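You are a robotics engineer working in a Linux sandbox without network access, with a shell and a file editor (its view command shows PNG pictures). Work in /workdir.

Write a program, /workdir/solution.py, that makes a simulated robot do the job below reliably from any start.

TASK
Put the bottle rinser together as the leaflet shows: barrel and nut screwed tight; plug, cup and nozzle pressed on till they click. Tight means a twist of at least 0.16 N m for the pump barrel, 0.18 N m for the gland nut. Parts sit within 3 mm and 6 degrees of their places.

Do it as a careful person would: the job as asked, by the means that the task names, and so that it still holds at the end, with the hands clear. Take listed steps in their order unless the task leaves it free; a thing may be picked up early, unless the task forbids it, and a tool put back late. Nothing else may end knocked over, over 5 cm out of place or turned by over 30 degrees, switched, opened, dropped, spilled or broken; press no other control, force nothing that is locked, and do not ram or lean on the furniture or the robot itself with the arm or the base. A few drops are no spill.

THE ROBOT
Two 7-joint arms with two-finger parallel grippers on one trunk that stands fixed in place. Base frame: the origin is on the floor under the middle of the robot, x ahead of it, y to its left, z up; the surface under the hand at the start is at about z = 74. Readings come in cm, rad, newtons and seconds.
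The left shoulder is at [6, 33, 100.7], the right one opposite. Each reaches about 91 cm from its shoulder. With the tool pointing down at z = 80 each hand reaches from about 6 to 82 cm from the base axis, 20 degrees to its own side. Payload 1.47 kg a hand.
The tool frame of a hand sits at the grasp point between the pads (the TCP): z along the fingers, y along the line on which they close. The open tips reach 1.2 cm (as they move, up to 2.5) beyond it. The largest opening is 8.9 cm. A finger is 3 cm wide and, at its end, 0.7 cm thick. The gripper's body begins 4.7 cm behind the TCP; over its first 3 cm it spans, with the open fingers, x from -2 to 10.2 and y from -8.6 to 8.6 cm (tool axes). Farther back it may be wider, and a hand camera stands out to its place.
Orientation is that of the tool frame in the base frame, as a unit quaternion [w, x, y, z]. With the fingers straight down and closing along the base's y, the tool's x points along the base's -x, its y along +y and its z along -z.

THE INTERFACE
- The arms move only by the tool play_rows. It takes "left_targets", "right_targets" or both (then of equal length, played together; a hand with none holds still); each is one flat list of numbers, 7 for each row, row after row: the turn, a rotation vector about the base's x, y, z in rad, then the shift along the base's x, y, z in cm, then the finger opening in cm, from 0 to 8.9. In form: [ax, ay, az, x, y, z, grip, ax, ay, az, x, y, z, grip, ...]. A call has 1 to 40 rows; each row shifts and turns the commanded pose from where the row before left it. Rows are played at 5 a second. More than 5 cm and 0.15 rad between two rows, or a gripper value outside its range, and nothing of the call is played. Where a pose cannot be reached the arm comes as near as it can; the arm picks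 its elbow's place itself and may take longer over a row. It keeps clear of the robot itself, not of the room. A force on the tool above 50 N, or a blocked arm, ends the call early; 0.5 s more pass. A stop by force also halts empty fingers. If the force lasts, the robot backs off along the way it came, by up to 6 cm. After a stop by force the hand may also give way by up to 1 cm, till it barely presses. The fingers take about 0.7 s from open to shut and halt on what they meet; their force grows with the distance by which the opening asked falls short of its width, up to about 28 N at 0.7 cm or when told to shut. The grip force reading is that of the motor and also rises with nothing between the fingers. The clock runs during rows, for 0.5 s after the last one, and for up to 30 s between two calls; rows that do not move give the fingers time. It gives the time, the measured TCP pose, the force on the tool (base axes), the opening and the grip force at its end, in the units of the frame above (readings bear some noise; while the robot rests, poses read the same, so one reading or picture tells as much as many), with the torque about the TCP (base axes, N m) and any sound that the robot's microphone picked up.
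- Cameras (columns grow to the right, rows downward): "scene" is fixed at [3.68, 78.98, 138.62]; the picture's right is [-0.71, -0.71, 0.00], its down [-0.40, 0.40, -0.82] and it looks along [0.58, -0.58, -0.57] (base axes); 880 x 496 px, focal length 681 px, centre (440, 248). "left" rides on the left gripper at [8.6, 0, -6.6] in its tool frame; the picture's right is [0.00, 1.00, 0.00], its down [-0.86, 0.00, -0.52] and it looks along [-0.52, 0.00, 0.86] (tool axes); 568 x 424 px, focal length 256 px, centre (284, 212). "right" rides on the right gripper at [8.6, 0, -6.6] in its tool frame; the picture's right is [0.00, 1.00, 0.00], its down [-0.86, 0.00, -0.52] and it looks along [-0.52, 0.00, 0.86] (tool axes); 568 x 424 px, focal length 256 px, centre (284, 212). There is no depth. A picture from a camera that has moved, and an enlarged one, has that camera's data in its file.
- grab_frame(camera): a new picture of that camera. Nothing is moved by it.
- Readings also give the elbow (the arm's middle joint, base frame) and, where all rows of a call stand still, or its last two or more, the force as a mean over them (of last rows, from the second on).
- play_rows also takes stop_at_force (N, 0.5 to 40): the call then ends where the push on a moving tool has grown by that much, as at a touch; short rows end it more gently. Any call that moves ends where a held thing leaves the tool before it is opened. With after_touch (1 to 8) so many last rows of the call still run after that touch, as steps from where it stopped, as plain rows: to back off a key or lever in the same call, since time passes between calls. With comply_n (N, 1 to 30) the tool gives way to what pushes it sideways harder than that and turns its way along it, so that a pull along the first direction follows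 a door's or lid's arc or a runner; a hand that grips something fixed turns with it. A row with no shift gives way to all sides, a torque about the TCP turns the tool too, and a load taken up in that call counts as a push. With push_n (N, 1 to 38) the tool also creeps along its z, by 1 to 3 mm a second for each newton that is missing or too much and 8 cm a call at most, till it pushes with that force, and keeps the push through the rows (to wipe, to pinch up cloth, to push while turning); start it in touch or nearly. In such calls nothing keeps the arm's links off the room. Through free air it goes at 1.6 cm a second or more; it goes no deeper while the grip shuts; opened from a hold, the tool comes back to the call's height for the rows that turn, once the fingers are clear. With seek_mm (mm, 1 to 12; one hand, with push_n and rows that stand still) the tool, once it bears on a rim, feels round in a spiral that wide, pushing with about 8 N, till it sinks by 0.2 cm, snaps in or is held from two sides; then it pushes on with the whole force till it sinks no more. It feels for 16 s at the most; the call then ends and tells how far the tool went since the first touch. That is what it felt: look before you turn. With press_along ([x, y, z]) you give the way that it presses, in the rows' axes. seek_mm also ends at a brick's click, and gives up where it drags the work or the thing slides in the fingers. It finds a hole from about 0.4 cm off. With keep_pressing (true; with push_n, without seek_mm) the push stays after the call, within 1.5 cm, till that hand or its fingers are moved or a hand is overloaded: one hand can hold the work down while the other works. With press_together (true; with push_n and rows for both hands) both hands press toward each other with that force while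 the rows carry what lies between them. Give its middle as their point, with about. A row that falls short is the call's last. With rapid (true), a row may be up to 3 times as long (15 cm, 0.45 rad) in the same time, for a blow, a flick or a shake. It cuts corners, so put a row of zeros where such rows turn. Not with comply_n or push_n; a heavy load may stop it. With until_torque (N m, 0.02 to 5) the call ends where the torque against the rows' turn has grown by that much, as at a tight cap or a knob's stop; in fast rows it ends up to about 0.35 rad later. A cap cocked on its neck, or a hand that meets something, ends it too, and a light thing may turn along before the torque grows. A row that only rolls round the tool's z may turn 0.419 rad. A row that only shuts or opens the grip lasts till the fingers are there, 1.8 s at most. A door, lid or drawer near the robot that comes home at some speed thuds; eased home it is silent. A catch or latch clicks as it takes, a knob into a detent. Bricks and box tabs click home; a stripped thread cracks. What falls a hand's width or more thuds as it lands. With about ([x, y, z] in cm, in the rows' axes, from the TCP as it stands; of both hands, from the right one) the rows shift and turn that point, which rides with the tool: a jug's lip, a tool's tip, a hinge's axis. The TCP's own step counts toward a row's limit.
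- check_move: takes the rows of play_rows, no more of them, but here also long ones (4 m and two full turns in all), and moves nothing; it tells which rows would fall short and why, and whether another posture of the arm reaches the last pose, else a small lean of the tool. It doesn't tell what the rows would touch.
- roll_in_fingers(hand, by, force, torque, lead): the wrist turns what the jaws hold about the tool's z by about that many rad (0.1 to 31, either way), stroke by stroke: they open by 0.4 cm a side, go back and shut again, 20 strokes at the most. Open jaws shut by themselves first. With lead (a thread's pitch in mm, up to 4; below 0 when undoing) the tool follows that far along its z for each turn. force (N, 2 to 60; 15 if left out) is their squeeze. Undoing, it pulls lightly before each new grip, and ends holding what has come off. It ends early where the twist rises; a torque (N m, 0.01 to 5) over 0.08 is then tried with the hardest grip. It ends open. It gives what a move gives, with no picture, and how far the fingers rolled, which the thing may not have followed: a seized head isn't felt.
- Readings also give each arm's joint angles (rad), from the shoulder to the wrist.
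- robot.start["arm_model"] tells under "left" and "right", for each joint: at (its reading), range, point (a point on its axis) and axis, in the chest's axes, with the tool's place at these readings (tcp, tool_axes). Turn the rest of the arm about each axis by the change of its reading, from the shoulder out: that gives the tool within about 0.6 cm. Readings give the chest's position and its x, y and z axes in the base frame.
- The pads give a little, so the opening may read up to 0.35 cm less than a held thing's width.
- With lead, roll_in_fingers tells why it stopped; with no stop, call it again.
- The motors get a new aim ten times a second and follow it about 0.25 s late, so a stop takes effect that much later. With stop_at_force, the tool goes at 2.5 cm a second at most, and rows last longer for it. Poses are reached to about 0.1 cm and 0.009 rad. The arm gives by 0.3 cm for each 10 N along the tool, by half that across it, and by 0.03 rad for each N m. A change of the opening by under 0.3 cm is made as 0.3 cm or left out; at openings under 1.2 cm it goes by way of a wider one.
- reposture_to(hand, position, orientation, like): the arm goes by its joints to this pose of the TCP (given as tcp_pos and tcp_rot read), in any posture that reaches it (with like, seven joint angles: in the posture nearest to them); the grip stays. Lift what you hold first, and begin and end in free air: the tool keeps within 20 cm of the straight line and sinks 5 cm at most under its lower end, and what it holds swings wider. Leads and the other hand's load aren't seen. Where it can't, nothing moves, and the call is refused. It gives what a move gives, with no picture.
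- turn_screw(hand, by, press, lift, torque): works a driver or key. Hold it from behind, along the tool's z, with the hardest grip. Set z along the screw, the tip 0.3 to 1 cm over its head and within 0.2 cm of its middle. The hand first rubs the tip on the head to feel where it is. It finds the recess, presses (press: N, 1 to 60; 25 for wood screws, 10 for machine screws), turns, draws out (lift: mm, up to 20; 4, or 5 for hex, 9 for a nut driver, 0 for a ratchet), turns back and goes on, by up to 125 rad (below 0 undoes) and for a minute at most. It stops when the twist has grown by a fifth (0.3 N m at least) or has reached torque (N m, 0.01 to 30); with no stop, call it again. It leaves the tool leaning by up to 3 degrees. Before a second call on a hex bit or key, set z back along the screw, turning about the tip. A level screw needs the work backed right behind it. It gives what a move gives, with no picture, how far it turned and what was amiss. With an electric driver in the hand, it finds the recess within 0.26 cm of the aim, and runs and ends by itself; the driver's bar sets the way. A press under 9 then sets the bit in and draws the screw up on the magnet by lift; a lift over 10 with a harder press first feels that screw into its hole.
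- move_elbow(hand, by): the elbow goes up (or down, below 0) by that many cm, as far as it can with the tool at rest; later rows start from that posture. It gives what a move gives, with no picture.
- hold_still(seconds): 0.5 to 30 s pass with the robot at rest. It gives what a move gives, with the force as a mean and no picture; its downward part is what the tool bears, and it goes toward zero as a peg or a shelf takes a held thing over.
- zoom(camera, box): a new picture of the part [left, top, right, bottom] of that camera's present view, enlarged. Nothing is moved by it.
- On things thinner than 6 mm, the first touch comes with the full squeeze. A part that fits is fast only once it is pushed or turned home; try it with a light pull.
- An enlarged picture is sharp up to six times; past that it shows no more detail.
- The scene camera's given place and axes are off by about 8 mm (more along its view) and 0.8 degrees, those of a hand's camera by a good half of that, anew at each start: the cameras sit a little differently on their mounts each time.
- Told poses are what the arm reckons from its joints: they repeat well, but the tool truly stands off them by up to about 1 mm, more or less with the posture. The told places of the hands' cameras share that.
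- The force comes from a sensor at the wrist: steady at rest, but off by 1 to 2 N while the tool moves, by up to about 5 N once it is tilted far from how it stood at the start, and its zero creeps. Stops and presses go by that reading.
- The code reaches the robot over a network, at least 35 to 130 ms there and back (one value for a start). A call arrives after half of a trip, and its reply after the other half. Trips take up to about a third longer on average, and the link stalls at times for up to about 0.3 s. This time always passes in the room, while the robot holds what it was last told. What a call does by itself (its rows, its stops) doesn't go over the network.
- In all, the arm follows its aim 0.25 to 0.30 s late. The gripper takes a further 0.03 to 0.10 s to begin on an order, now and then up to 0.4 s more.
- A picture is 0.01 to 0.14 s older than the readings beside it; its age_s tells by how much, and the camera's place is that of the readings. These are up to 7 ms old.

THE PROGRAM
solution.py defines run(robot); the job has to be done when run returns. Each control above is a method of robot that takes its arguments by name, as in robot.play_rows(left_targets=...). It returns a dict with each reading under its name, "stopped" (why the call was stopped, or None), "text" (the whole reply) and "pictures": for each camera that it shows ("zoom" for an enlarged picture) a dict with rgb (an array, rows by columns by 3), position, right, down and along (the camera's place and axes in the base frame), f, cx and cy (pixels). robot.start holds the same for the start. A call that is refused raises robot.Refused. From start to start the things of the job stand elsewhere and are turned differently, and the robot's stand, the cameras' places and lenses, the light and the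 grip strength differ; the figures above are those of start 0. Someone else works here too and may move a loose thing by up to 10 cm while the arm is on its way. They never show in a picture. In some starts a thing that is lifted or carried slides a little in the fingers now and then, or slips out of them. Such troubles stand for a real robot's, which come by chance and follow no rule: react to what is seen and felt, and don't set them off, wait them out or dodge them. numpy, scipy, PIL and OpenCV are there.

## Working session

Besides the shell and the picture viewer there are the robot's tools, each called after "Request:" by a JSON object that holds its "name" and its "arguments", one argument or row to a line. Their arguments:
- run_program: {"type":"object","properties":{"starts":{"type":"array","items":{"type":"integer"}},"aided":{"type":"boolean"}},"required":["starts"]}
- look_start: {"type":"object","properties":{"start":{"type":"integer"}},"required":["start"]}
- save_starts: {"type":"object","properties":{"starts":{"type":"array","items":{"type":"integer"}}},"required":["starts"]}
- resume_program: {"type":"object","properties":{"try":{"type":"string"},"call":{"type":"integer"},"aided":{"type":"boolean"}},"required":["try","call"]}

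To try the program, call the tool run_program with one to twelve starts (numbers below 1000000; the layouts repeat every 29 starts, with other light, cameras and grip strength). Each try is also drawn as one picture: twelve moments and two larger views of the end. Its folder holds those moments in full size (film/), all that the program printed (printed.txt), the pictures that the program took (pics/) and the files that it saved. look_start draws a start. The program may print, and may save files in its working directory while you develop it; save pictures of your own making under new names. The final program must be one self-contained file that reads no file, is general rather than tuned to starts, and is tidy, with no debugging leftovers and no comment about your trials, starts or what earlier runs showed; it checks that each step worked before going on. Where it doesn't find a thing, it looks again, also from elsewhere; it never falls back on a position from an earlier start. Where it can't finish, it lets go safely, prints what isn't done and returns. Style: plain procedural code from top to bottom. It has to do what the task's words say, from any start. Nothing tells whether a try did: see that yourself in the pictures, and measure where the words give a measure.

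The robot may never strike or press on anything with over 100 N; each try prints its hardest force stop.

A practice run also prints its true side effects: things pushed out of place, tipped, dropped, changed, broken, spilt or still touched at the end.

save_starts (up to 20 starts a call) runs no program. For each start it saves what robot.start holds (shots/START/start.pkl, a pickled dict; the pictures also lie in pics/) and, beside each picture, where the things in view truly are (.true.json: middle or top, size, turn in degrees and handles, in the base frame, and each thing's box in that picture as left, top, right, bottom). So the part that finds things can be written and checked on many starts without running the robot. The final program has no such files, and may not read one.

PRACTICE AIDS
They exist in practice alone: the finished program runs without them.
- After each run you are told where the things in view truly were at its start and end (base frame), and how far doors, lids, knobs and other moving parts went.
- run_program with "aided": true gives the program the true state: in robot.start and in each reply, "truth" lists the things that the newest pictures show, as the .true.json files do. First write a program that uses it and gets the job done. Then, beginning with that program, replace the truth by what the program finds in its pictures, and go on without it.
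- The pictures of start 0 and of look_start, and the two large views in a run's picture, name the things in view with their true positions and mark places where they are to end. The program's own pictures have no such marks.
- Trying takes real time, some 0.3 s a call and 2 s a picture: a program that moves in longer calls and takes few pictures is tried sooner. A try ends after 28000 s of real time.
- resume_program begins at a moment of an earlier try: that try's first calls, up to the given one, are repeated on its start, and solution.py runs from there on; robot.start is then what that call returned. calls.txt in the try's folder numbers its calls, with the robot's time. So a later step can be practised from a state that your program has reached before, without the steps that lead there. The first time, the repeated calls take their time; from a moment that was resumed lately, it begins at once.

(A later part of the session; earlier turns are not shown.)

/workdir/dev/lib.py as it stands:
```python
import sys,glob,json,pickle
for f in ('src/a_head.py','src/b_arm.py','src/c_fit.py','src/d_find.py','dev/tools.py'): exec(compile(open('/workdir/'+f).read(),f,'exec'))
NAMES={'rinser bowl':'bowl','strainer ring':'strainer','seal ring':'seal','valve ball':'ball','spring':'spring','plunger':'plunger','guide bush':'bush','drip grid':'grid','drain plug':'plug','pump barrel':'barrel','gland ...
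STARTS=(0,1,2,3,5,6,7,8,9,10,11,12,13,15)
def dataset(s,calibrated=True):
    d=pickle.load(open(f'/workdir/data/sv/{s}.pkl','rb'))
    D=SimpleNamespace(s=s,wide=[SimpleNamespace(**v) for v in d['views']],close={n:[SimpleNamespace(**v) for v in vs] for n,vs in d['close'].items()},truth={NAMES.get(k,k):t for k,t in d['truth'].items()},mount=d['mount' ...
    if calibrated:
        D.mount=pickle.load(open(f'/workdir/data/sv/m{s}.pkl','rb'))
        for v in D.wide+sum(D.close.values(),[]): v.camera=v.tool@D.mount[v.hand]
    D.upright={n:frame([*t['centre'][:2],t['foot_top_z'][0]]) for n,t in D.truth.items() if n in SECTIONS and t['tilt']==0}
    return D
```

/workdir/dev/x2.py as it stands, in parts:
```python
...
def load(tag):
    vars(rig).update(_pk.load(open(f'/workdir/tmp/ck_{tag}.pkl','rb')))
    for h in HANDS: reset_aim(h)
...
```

View /workdir/tmp/m0.png

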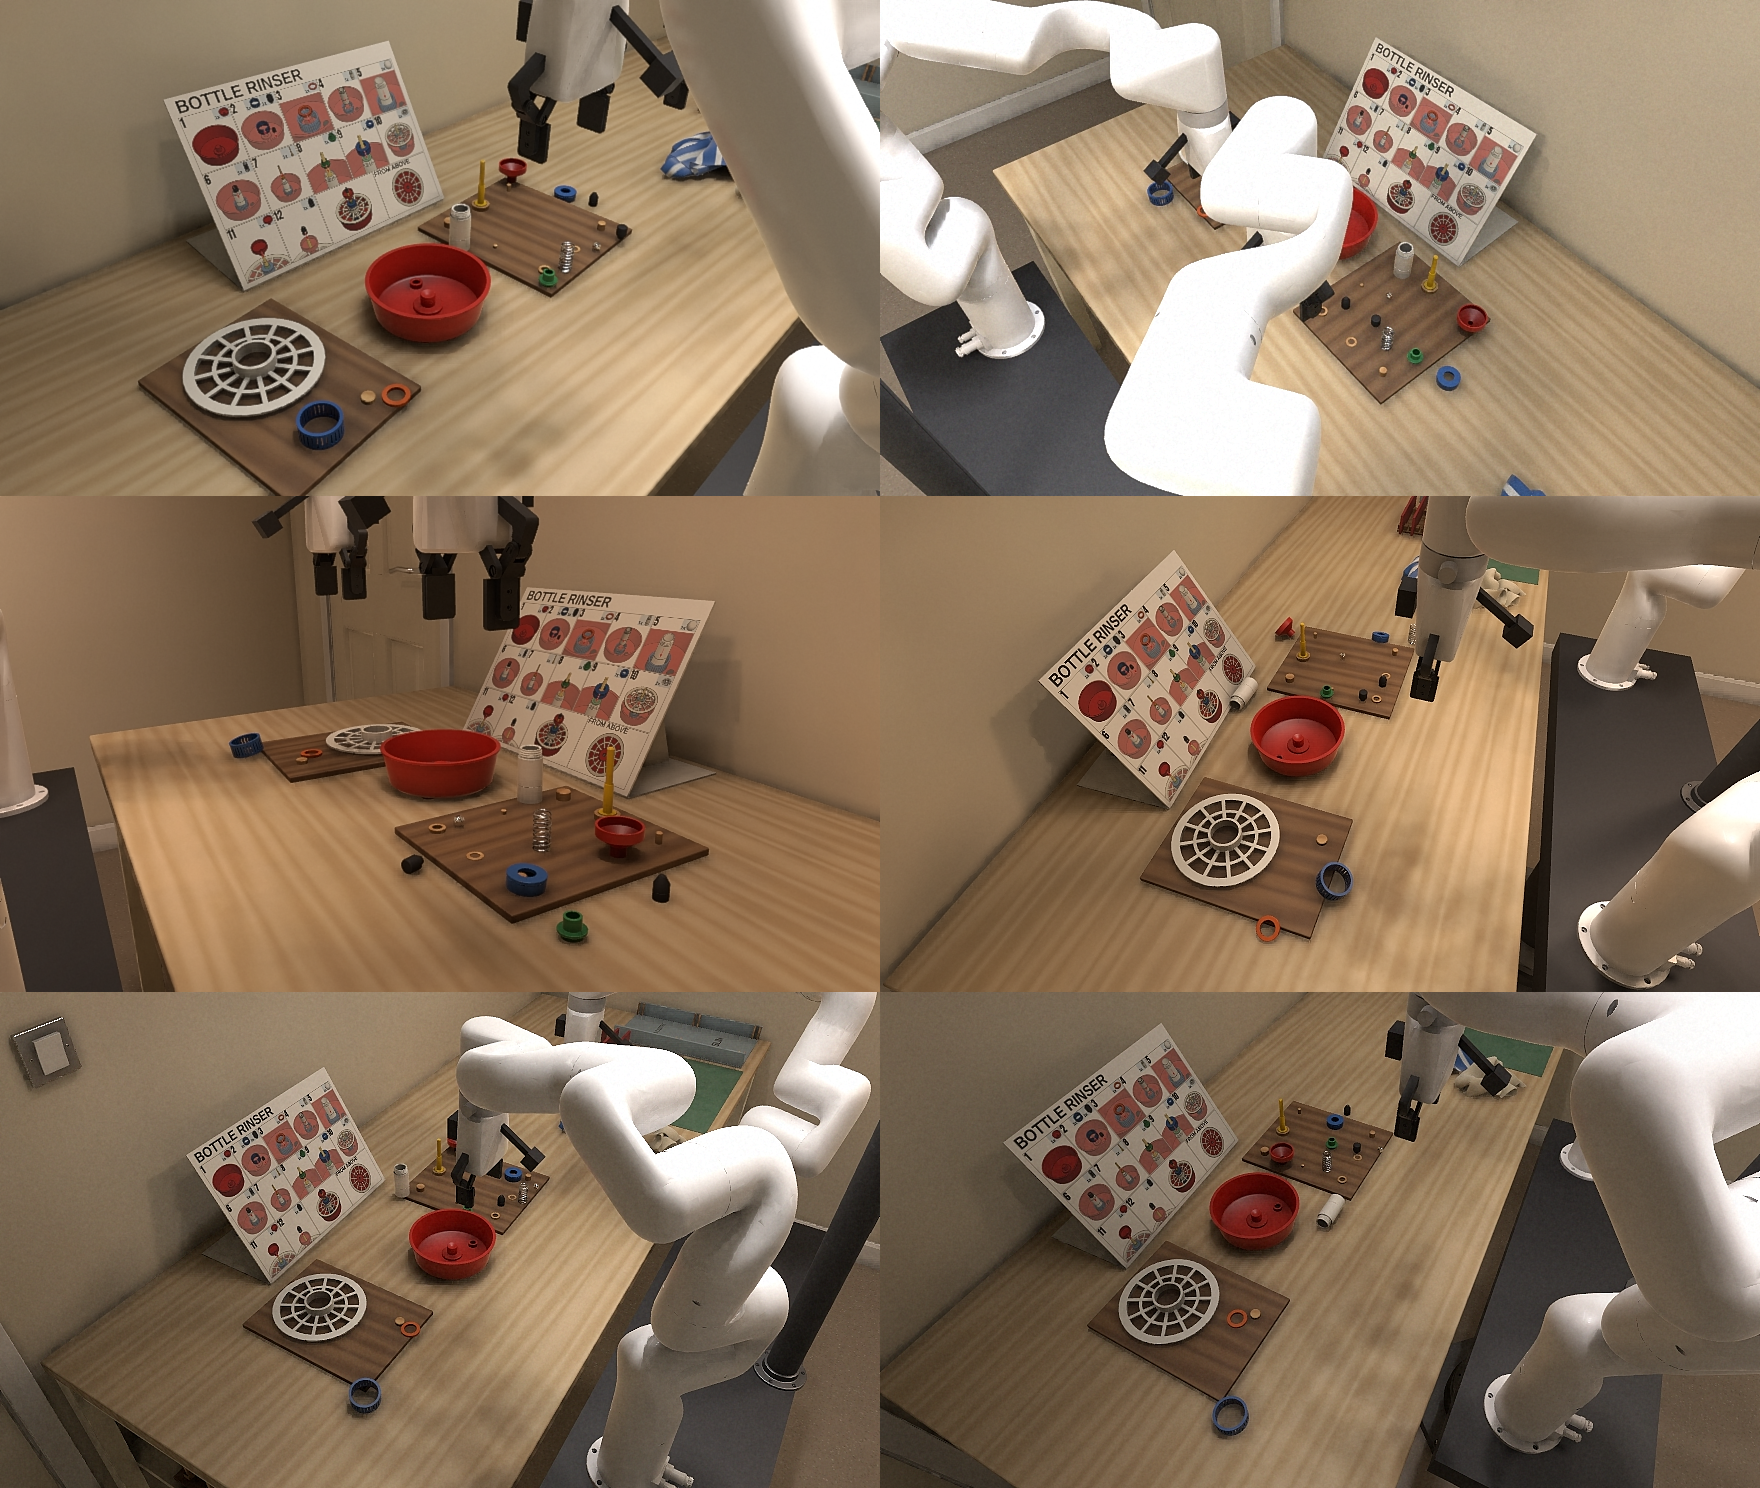

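```bash
cd /workdir && cat tmp/v2.py; cat runs/030_start0/calls.txt | head -20; tail -3 runs/030_start0/calls.txt; ls runs/030_start0 runs/030_start0/film; du -sh runs; df -h /workdir | tail -1; python3 -c "
import pickle,numpy as np
np.set_printoptions(precision=2,suppress=True)
d=pickle.load(open('shots/0/start.pkl','rb'))
for h in ('left','right'):
    for k,v in d['arm_model'][h].items(): print(h,k,np.array(v).tolist())
"
```

```text
exec(open('/workdir/dev/lib.py').read())
for s in STARTS:
  D=dataset(s,False); M_={}
  for hand in HANDS:
    poses={n:p for n,p in D.upright.items() if n not in('spring','ball')}
    obs=[(n,v) for n in poses for v in D.close.get(n,[]) if v.hand==hand]
    obs+=[(n,v) for n in poses for v in D.wide if v.hand==hand and len(edges_in(v,n,poses[n])[0])>50]
    names=sorted({n for n,_ in obs}); m0=D.mount[hand]; p0=dict(poses); best=(0,)
    for init in ([0,0,0],[-1,0,0],[1,0,0],[0,1,0],[0,-1,0]):
      total=np.zeros(6+3*len(names)); total[:3]=init; slack=np.array([.9]*3+[.015]*3+[.05,.05,.03]*len(names)); poses=dict(p0)
      for reach in np.repeat([0.7,0.4,0.2,0.1,0.05],2):
        for _,v in obs: v.camera=v.tool@m0@nudge(total[:6])
        S=[];M=[];W=[]
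        for n,v in obs:
            P,Dr=edges_in(v,n,poses[n]); ways,miss,st=match_edges(v,P,Dr,reach)
            if not len(P): continue
            B=np.zeros((len(P),3*len(names))); k=names.index(n); B[:,3*k:3*k+3]=ways
            S.append(np.c_[-motion_slopes(P,ways,v.camera),B]);M.append(miss);W.append(st)
        total+=robust_step(np.concatenate(S),np.concatenate(M),np.concatenate(W),reach,slack,total)
        for k,n in enumerate(names): poses[n]=shifted(p0[n],total[6+3*k:9+3*k])
      sc=np.median([agreement(n,poses[n],v) for n,v in obs])
      if sc>best[0]: best=(sc,total.copy())
      if sc>0.7: break
    M_[hand]=m0@nudge(best[1][:6]); print(s,hand,round(best[0],2),best[1][:3],np.degrees(best[1][3:6]),flush=True)
  pickle.dump(M_,open(f'/workdir/data/sv/m{s}.pkl','wb'))
1 1.1 s hold_still
2 3.5 s reposture_to
3 6.3 s reposture_to
4 8.6 s play_rows
5 9.7 s hold_still
6 9.7 s zoom
7 9.8 s zoom
8 9.8 s zoom
9 9.9 s zoom
10 11.9 s play_rows
11 12.9 s hold_still
12 12.9 s zoom
13 13.0 s zoom
14 13.1 s zoom
15 13.1 s zoom
16 15.3 s play_rows
17 16.3 s hold_still
18 16.4 s zoom
19 16.4 s zoom
20 16.5 s zoom
117 136.9 s zoom
118 138.1 s play_rows
119 142.3 s play_rows
runs/030_start0:
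calls.txt
film
film.png
pics
printed.txt
solution.py
survey.pkl

runs/030_start0/film:
00_0s.png
01_12s.png
02_26s.png
03_36s.png
04_50s.png
05_64s.png
06_75s.png
07_87s.png
08_101s.png
09_116s.png
10_132s.png
11_142s.png
1.3G	runs
/dev/vda        252G  3.4G   78G   5% /
left at [1.10985, -0.65066, -0.60545, 2.09858, -0.35308, 1.60012, -2.54504]
left range [[-3.05433, 3.05433], [-2.02458, 2.05949], [-3.05433, 3.05433], [-0.05236, 3.15905], [-3.05433, 3.05433], [-1.65806, 3.10669], [-3.05433, 3.05433]]
left point [[6.0, 33.0, 0.0], [6.0, 33.0, 0.0], [-1.89, 48.9, 23.31], [2.31, 47.15, 25.93], [31.97, 30.27, 34.21], [31.97, 30.27, 34.21], [38.27, 26.02, 24.51]]
left axis [[0.0, 0.0, -1.0], [0.8957, 0.4448, 0.0], [0.2694, -0.5425, -0.7957], [0.5351, 0.7713, -0.3447], [-0.8274, 0.5608, -0.0296], [0.561, 0.8278, 0.001], [-0.0007, -0.0008, 1.0]]
left slides [False, False, False, False, False, False, False]
left tcp [38.28, 26.03, 9.53]
left tool_axes [[-1.0, -0.001, -0.0007], [-0.001, 1.0, 0.0008], [0.0007, 0.0008, -1.0]]
right at [1.45421, -0.3283, -0.88593, 2.0841, -0.26372, 1.27985, -2.46947]
right range [[-3.05433, 3.05433], [-2.02458, 2.05949], [-3.05433, 3.05433], [-0.05236, 3.15905], [-3.05433, 3.05433], [-1.65806, 3.10669], [-3.05433, 3.05433]]
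right point [[6.0, -33.0, 0.0], [6.0, -33.0, 0.0], [4.9, -42.38, 27.74], [9.31, -39.73, 28.81], [37.91, -19.53, 26.14], [37.91, -19.53, 26.14], [43.85, -14.8, 16.44]]
right axis [[0.0, 0.0, 1.0], [-0.9932, 0.1163, 0.0], [-0.0375, -0.3202, 0.9466], [-0.543, 0.8018, 0.2497], [0.7492, 0.5968, -0.2871], [-0.6231, 0.7822, 0.0], [-0.0003, -0.0002, -1.0]]
right slides [False, False, False, False, False, False, False]
right tcp [43.84, -14.8, 1.46]
right tool_axes [[-1.0, -0.0005, 0.0003], [-0.0005, 1.0, -0.0002], [-0.0003, -0.0002, -1.0]]
```

```bash
cd /workdir && cat runs/*/log.txt | grep -E "heard|rolled|left the tool|short|block" | sed 's/  */ /g' | sed -E 's/(left|right) p\[.*gap/gap/' | cut -c1-420 | awk 'NR%2==1' | head -24; cat runs/*/log.txt | grep -E "until_torque" | grep stopped | sed 's/  */ /g' | cut -c1-500| head -2; python3 - <<'E'
import json,glob
for s in range(0,20,2):
    d={}
    for f in glob.glob(f'/workdir/shots/{s}/pics/*.true.json'):
        for t in json.load(open(f))['things']:
            if 'muslin' in t['name'] or 'cloth' in t['name']: d[t['name']]={k:v for k,v in t.items() if k not in('name','box')}
    print(s,str(d)[:300])
E
ls runs/*/in_spring.pkl; grep -h -A28 "'push_n': 10" runs/*/log.txt | sed 's/  */ /g' | cut -c1-130 | grep -v play_rows | head -20
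```

```text
[250s #54] play_rows {'push_n': 15} gap 1.8 28.3 heard: snap
[344s #56] roll_in_fingers {'hand': 'left', 'by': 6.28, 'lead': 3, 'torque': 0.22} gap 0.0 21.8 fingers rolled: 0.0 | strokes: 0 | stopped: the jaws are shut, and hold nothing
[417s #86] roll_in_fingers {'hand': 'left', 'by': 6.28, 'lead': 3, 'torque': 0.22} gap 5.08 0.1 fingers rolled: 6.283 | strokes: 4
[465s #92] roll_in_fingers {'hand': 'left', 'by': 6.28, 'lead': 3, 'torque': 0.22} gap 5.08 0.2 fingers rolled: 6.283 | strokes: 3
[919s #28] play_rows {} gap 0.0 22.4 heard: thud | stopped in row 6 (left hand): the held thing left the tool; the commanded pose is now the measured one
[1043s #96] play_rows {'push_n': 14, 'press_along': [-0.13002627387028248, -0.1519643645839718, -1.0]} gap 1.68 27.6 heard: snap
[851s #113] play_rows {'until_torque': 0.08} right p[36.46 4.39 84.73] F[1.1, 0.0, 0.3] M[0.0, 0.13, -0.11] gap 4.2 27.6 stopped in row 6 (right hand): the torque grew by the amount asked; the commanded pose is now the measured one
0 {'muslin': {'centre': [35.0, -48.3, 75.9], 'corners': [[25.5, -52.3, 74.1], [36.1, -56.2, 74.1], [43.2, -43.3, 74.9], [38.0, -40.0, 74.1]], 'top_z': 80.2, 'own_corners': [[25.5, -52.3, 74.1], [29.8, -45.0, 74.1], [40.3, -45.8, 74.1], [34.4, -55.4, 74.2]], 'lies_open': 0.23}}
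2 {}
4 {'muslin': {'centre': [35.0, -63.3, 75.9], 'corners': [[25.5, -67.3, 74.1], [36.1, -71.2, 74.1], [43.2, -58.3, 74.9], [38.0, -55.0, 74.1]], 'top_z': 80.2, 'own_corners': [[25.5, -67.3, 74.1], [29.8, -60.0, 74.1], [40.3, -60.8, 74.1], [34.4, -70.4, 74.2]], 'lies_open': 0.23}}
6 {}
8 {'muslin': {'centre': [35.0, -48.3, 75.9], 'corners': [[25.5, -52.3, 74.1], [36.1, -56.2, 74.1], [43.2, -43.3, 74.9], [38.0, -40.0, 74.1]], 'top_z': 80.2, 'own_corners': [[25.5, -52.3, 74.1], [29.8, -45.0, 74.1], [40.3, -45.8, 74.1], [34.4, -55.4, 74.2]], 'lies_open': 0.23}, 'blue glass cloth': {'ce
10 {}
12 {'blue glass cloth': {'centre': [52.6, -55.7, 76.0], 'corners': [[40.2, -62.1, 74.9], [44.8, -64.9, 74.3], [60.2, -53.8, 74.1], [57.0, -44.0, 75.8]], 'top_z': 80.2, 'own_corners': [[52.3, -56.0, 74.1], [57.0, -44.0, 75.8], [57.8, -48.5, 77.1], [42.7, -61.3, 74.1]], 'lies_open': 0.22}, 'muslin': {'ce
14 {'blue glass cloth': {'centre': [57.6, -55.7, 76.0], 'corners': [[45.2, -62.1, 74.9], [49.8, -64.9, 74.3], [65.2, -53.8, 74.1], [62.0, -44.0, 75.8]], 'top_z': 80.2, 'own_corners': [[57.3, -56.0, 74.1], [62.0, -44.0, 75.8], [62.8, -48.5, 77.1], [47.7, -61.3, 74.1]], 'lies_open': 0.22}, 'muslin': {'ce
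16 {'muslin': {'centre': [35.0, -53.3, 75.9], 'corners': [[25.5, -57.3, 74.1], [36.1, -61.2, 74.1], [43.2, -48.3, 74.9], [38.0, -45.0, 74.1]], 'top_z': 80.2, 'own_corners': [[25.5, -57.3, 74.1], [29.8, -50.0, 74.1], [40.3, -50.8, 74.1], [34.4, -60.4, 74.2]], 'lies_open': 0.23}, 'blue glass cloth': {'ce
18 {}
runs/020_start0/in_spring.pkl
[479s #10] 0 [-2.44, 4.17, 9.2] [0.05, 0.15, 0.1] [36.92, 2.87, 81.63] 
[481s #12] 1 [-2.24, 4.19, 9.46] [0.0, 0.22, 0.17] [36.92, 2.87, 81.62] 
[483s #14] 2 [-2.61, 3.88, 8.83] [0.05, 0.17, 0.21] [36.94, 2.86, 81.62] 
[485s #16] 3 [0.19, 2.35, 7.73] [0.09, 0.2, 0.24] [37.06, 2.78, 81.61] 
[487s #18] 4 [0.34, 0.86, 6.6] [-0.12, 0.11, 0.27] [37.0, 2.67, 81.62] 
[488s #20] 5 [0.22, 1.21, 7.01] [-0.05, 0.07, 0.26] [37.04, 2.72, 81.62] 
[490s #22] 6 [0.13, 0.29, 6.61] [-0.08, 0.02, 0.31] [37.04, 2.67, 81.61] 
[492s #24] 7 [1.04, -1.24, 6.4] [-0.08, 0.24, 0.29] [37.02, 2.63, 81.6] 
[494s #26] 8 [0.49, -0.22, 6.66] [-0.08, 0.22, 0.32] [37.09, 2.64, 81.58] 
[496s #28] 9 [-0.15, -0.7, 5.58] [0.01, 0.1, 0.27] [37.01, 2.68, 81.59] 
[498s #30] 10 [0.88, -0.34, 5.74] [0.02, 0.16, 0.28] [36.97, 2.7, 81.58] 
[499s #32] 11 [0.45, -0.93, 5.43] [-0.07, 0.08, 0.24] [36.97, 2.67, 81.57] 
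[501s #34] 12 [1.88, 0.1, 5.33] [-0.13, 0.03, 0.28] [37.04, 2.72, 81.56] 
[503s #36] 13 [0.3, 0.89, 6.61] [-0.02, 0.06, 0.33] [36.99, 2.76, 81.56] 
[505s #38] 14 [-0.74, 0.2, 6.8] [0.02, 0.12, 0.26] [36.93, 2.71, 81.51] 
[507s #40] 15 [1.32, 0.27, 6.31] [-0.06, 0.22, 0.3] [36.98, 2.75, 81.5] 
[509s #42] 16 [0.91, 0.28, 4.77] [-0.06, 0.16, 0.22] [36.97, 2.73, 81.47] 
[510s #44] 17 [-0.77, -0.58, 5.21] [-0.13, 0.2, 0.23] [36.91, 2.73, 81.46] 
[512s #46] 18 [0.06, 0.52, 5.7] [0.06, 0.12, 0.23] [36.91, 2.78, 81.47] 
[514s #48] 19 [0.84, -0.23, 5.17] [-0.02, 0.21, 0.24] [36.87, 2.8, 81.45] 
```

```bash
cd /workdir && grep -h -E "roll_in|stopped" runs/*/log.txt | grep -v "force on the tool changed" | sed 's/  */ /g' | sed -E 's/(left|right) p\[[^]]*\]//' | cut -c1-330 | head -20; grep -h -B2 -A30 "zero" runs/*/log.txt | sed 's/  */ /g' | cut -c1-150 | head -24; cp runs/020_start0/sheet.jpg tmp/sheet.jpg
```

```text
[341s #53] roll_in_fingers {'hand': 'left', 'by': 6.28, 'lead': 3, 'torque': 0.22}  F[0.36, -0.32, 0.01] M[0.02, 0.08, 0.01] gap 0.0 21.7 fingers rolled: 0.0 | strokes: 0 | stopped: the grip shut on nothing
[344s #56] roll_in_fingers {'hand': 'left', 'by': 6.28, 'lead': 3, 'torque': 0.22}  F[0.35, -0.32, -0.01] M[0.05, 0.06, 0.0] gap 0.0 21.8 fingers rolled: 0.0 | strokes: 0 | stopped: the jaws are shut, and hold nothing
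[346s #59] roll_in_fingers {'hand': 'left', 'by': 6.28, 'lead': 3, 'torque': 0.22}  F[0.39, -0.31, -0.04] M[0.04, 0.06, 0.01] gap 0.0 21.9 fingers rolled: 0.0 | strokes: 0 | stopped: the jaws are shut, and hold nothing
[265s #1] ['stopped', 'text', '4.24 times; it has an f, cx and cy of its own', 'pictures']
[417s #86] roll_in_fingers {'hand': 'left', 'by': 6.28, 'lead': 3, 'torque': 0.22}  F[0.81, -0.15, 0.5] M[0.04, 0.1, 0.0] gap 5.08 0.1 fingers rolled: 6.283 | strokes: 4
[437s #89] roll_in_fingers {'hand': 'left', 'by': 6.28, 'lead': 3, 'torque': 0.22}  F[0.52, 0.06, -0.15] M[0.01, 0.14, 0.01] gap 5.08 0.1 fingers rolled: 6.283 | strokes: 3
[465s #92] roll_in_fingers {'hand': 'left', 'by': 6.28, 'lead': 3, 'torque': 0.22}  F[1.04, 0.17, -0.11] M[0.0, 0.16, 0.0] gap 5.08 0.2 fingers rolled: 6.283 | strokes: 3
[851s #113] play_rows {'until_torque': 0.08}  F[1.1, 0.0, 0.3] M[0.0, 0.13, -0.11] gap 4.2 27.6 stopped in row 6 (right hand): the torque grew by the amount asked; the commanded pose is now the measured one
[904s #45] play_rows {}  F[-0.2, -0.1, 0.5] M[-0.04, -0.01, -0.01] gap 0.0 21.5 heard: thud | stopped in row 9 (left hand): the held thing left the tool; the commanded pose is now the measured one
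[911s #50] play_rows {}  F[0.3, -0.4, 2.3] M[0.0, 0.04, 0.03] gap 0.0 21.7 stops so far: 1, the hardest at 58 N | stopped in row 7 (left hand): the force on the tool passed its limit at 58 N (the readings are from after the stop); the commanded pose is now the measured one
[919s #28] play_rows {}  F[-0.5, -0.4, -0.2] M[0.06, -0.04, -0.02] gap 0.0 22.4 heard: thud | stopped in row 6 (left hand): the held thing left the tool; the commanded pose is now the measured one
[853s #3] check nut [ 0.012 -0.078 8.508] [-0.028 0.102] 0.77
[855s #5] aligned [0.039]
[856s #6] zero [ 1.12 0.1 -0.03 -0.066]
[859s #8] [-0.02 -0.13 -0.03 0. ]
[860s #9] play_rows {'push_n': 12, 'press_along': [-0.13001569060830695, -0.15197341937208958, -1.0]} right p[36.9 4.43 84.82] F[-1.47, -2.58, 12.12] 
[861s #10] [-2.45 -2.68 12.8 0.033]
[863s #12] [-2.48 -0.61 12.48 0.235]
[865s #14] [-1.05 0.02 9.47 0.276]
[867s #16] [-0.12 1.6 7.3 0.312]
[869s #18] [-0.36 1.1 7.55 0.315]
[871s #20] [-1.13 0.35 7.84 0.31]
[874s #22] [-0.8 0.25 6.18 0.286]
[876s #24] [-0.62 1.02 6.14 0.283]
[878s #26] [-0.41 0.09 6.75 0.332]
[880s #28] [-0.3 0.16 -0.07 0.052]
[880s #29] bowl [36.776 2.916 74.016] moved [ 0.003 -0.02 -0. ] 0.7
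[880s #30] check nut [-0.034 -0.026 8.515] [-0.008 0.066] 0.74
[886s #33] CHECKPOINT j call 33
[890s #36] [66.23 48.613 75.04 ] tilt [0. 0.]
[896s #38] play_rows {'stop_at_force': 5} left p[66.03 48.2 78.75] F[-0.4, 0.0, 0.1] M[-0.01, -0.05, -0.03] gap 6.72 0.0 
[900s #42] [-0.25 -0.3 -0.53]
[900s #43] inhand grid [1.922 0.003 3.268] [-34.763 0.084] was [1.872 0. 3.237] 0.73
[904s #45] play_rows {} left p[51.58 25.84 98.53] F[-0.2, -0.1, 0.5] M[-0.04, -0.01, -0.01] gap 0.0 21.5 heard: thud | stopped in row 9 (left hand): t
[909s #48] inhand grid [ 1.941 -0.008 3.275] [-34.82 0.108] was [1.922 0.003 3.268] 0.14
```

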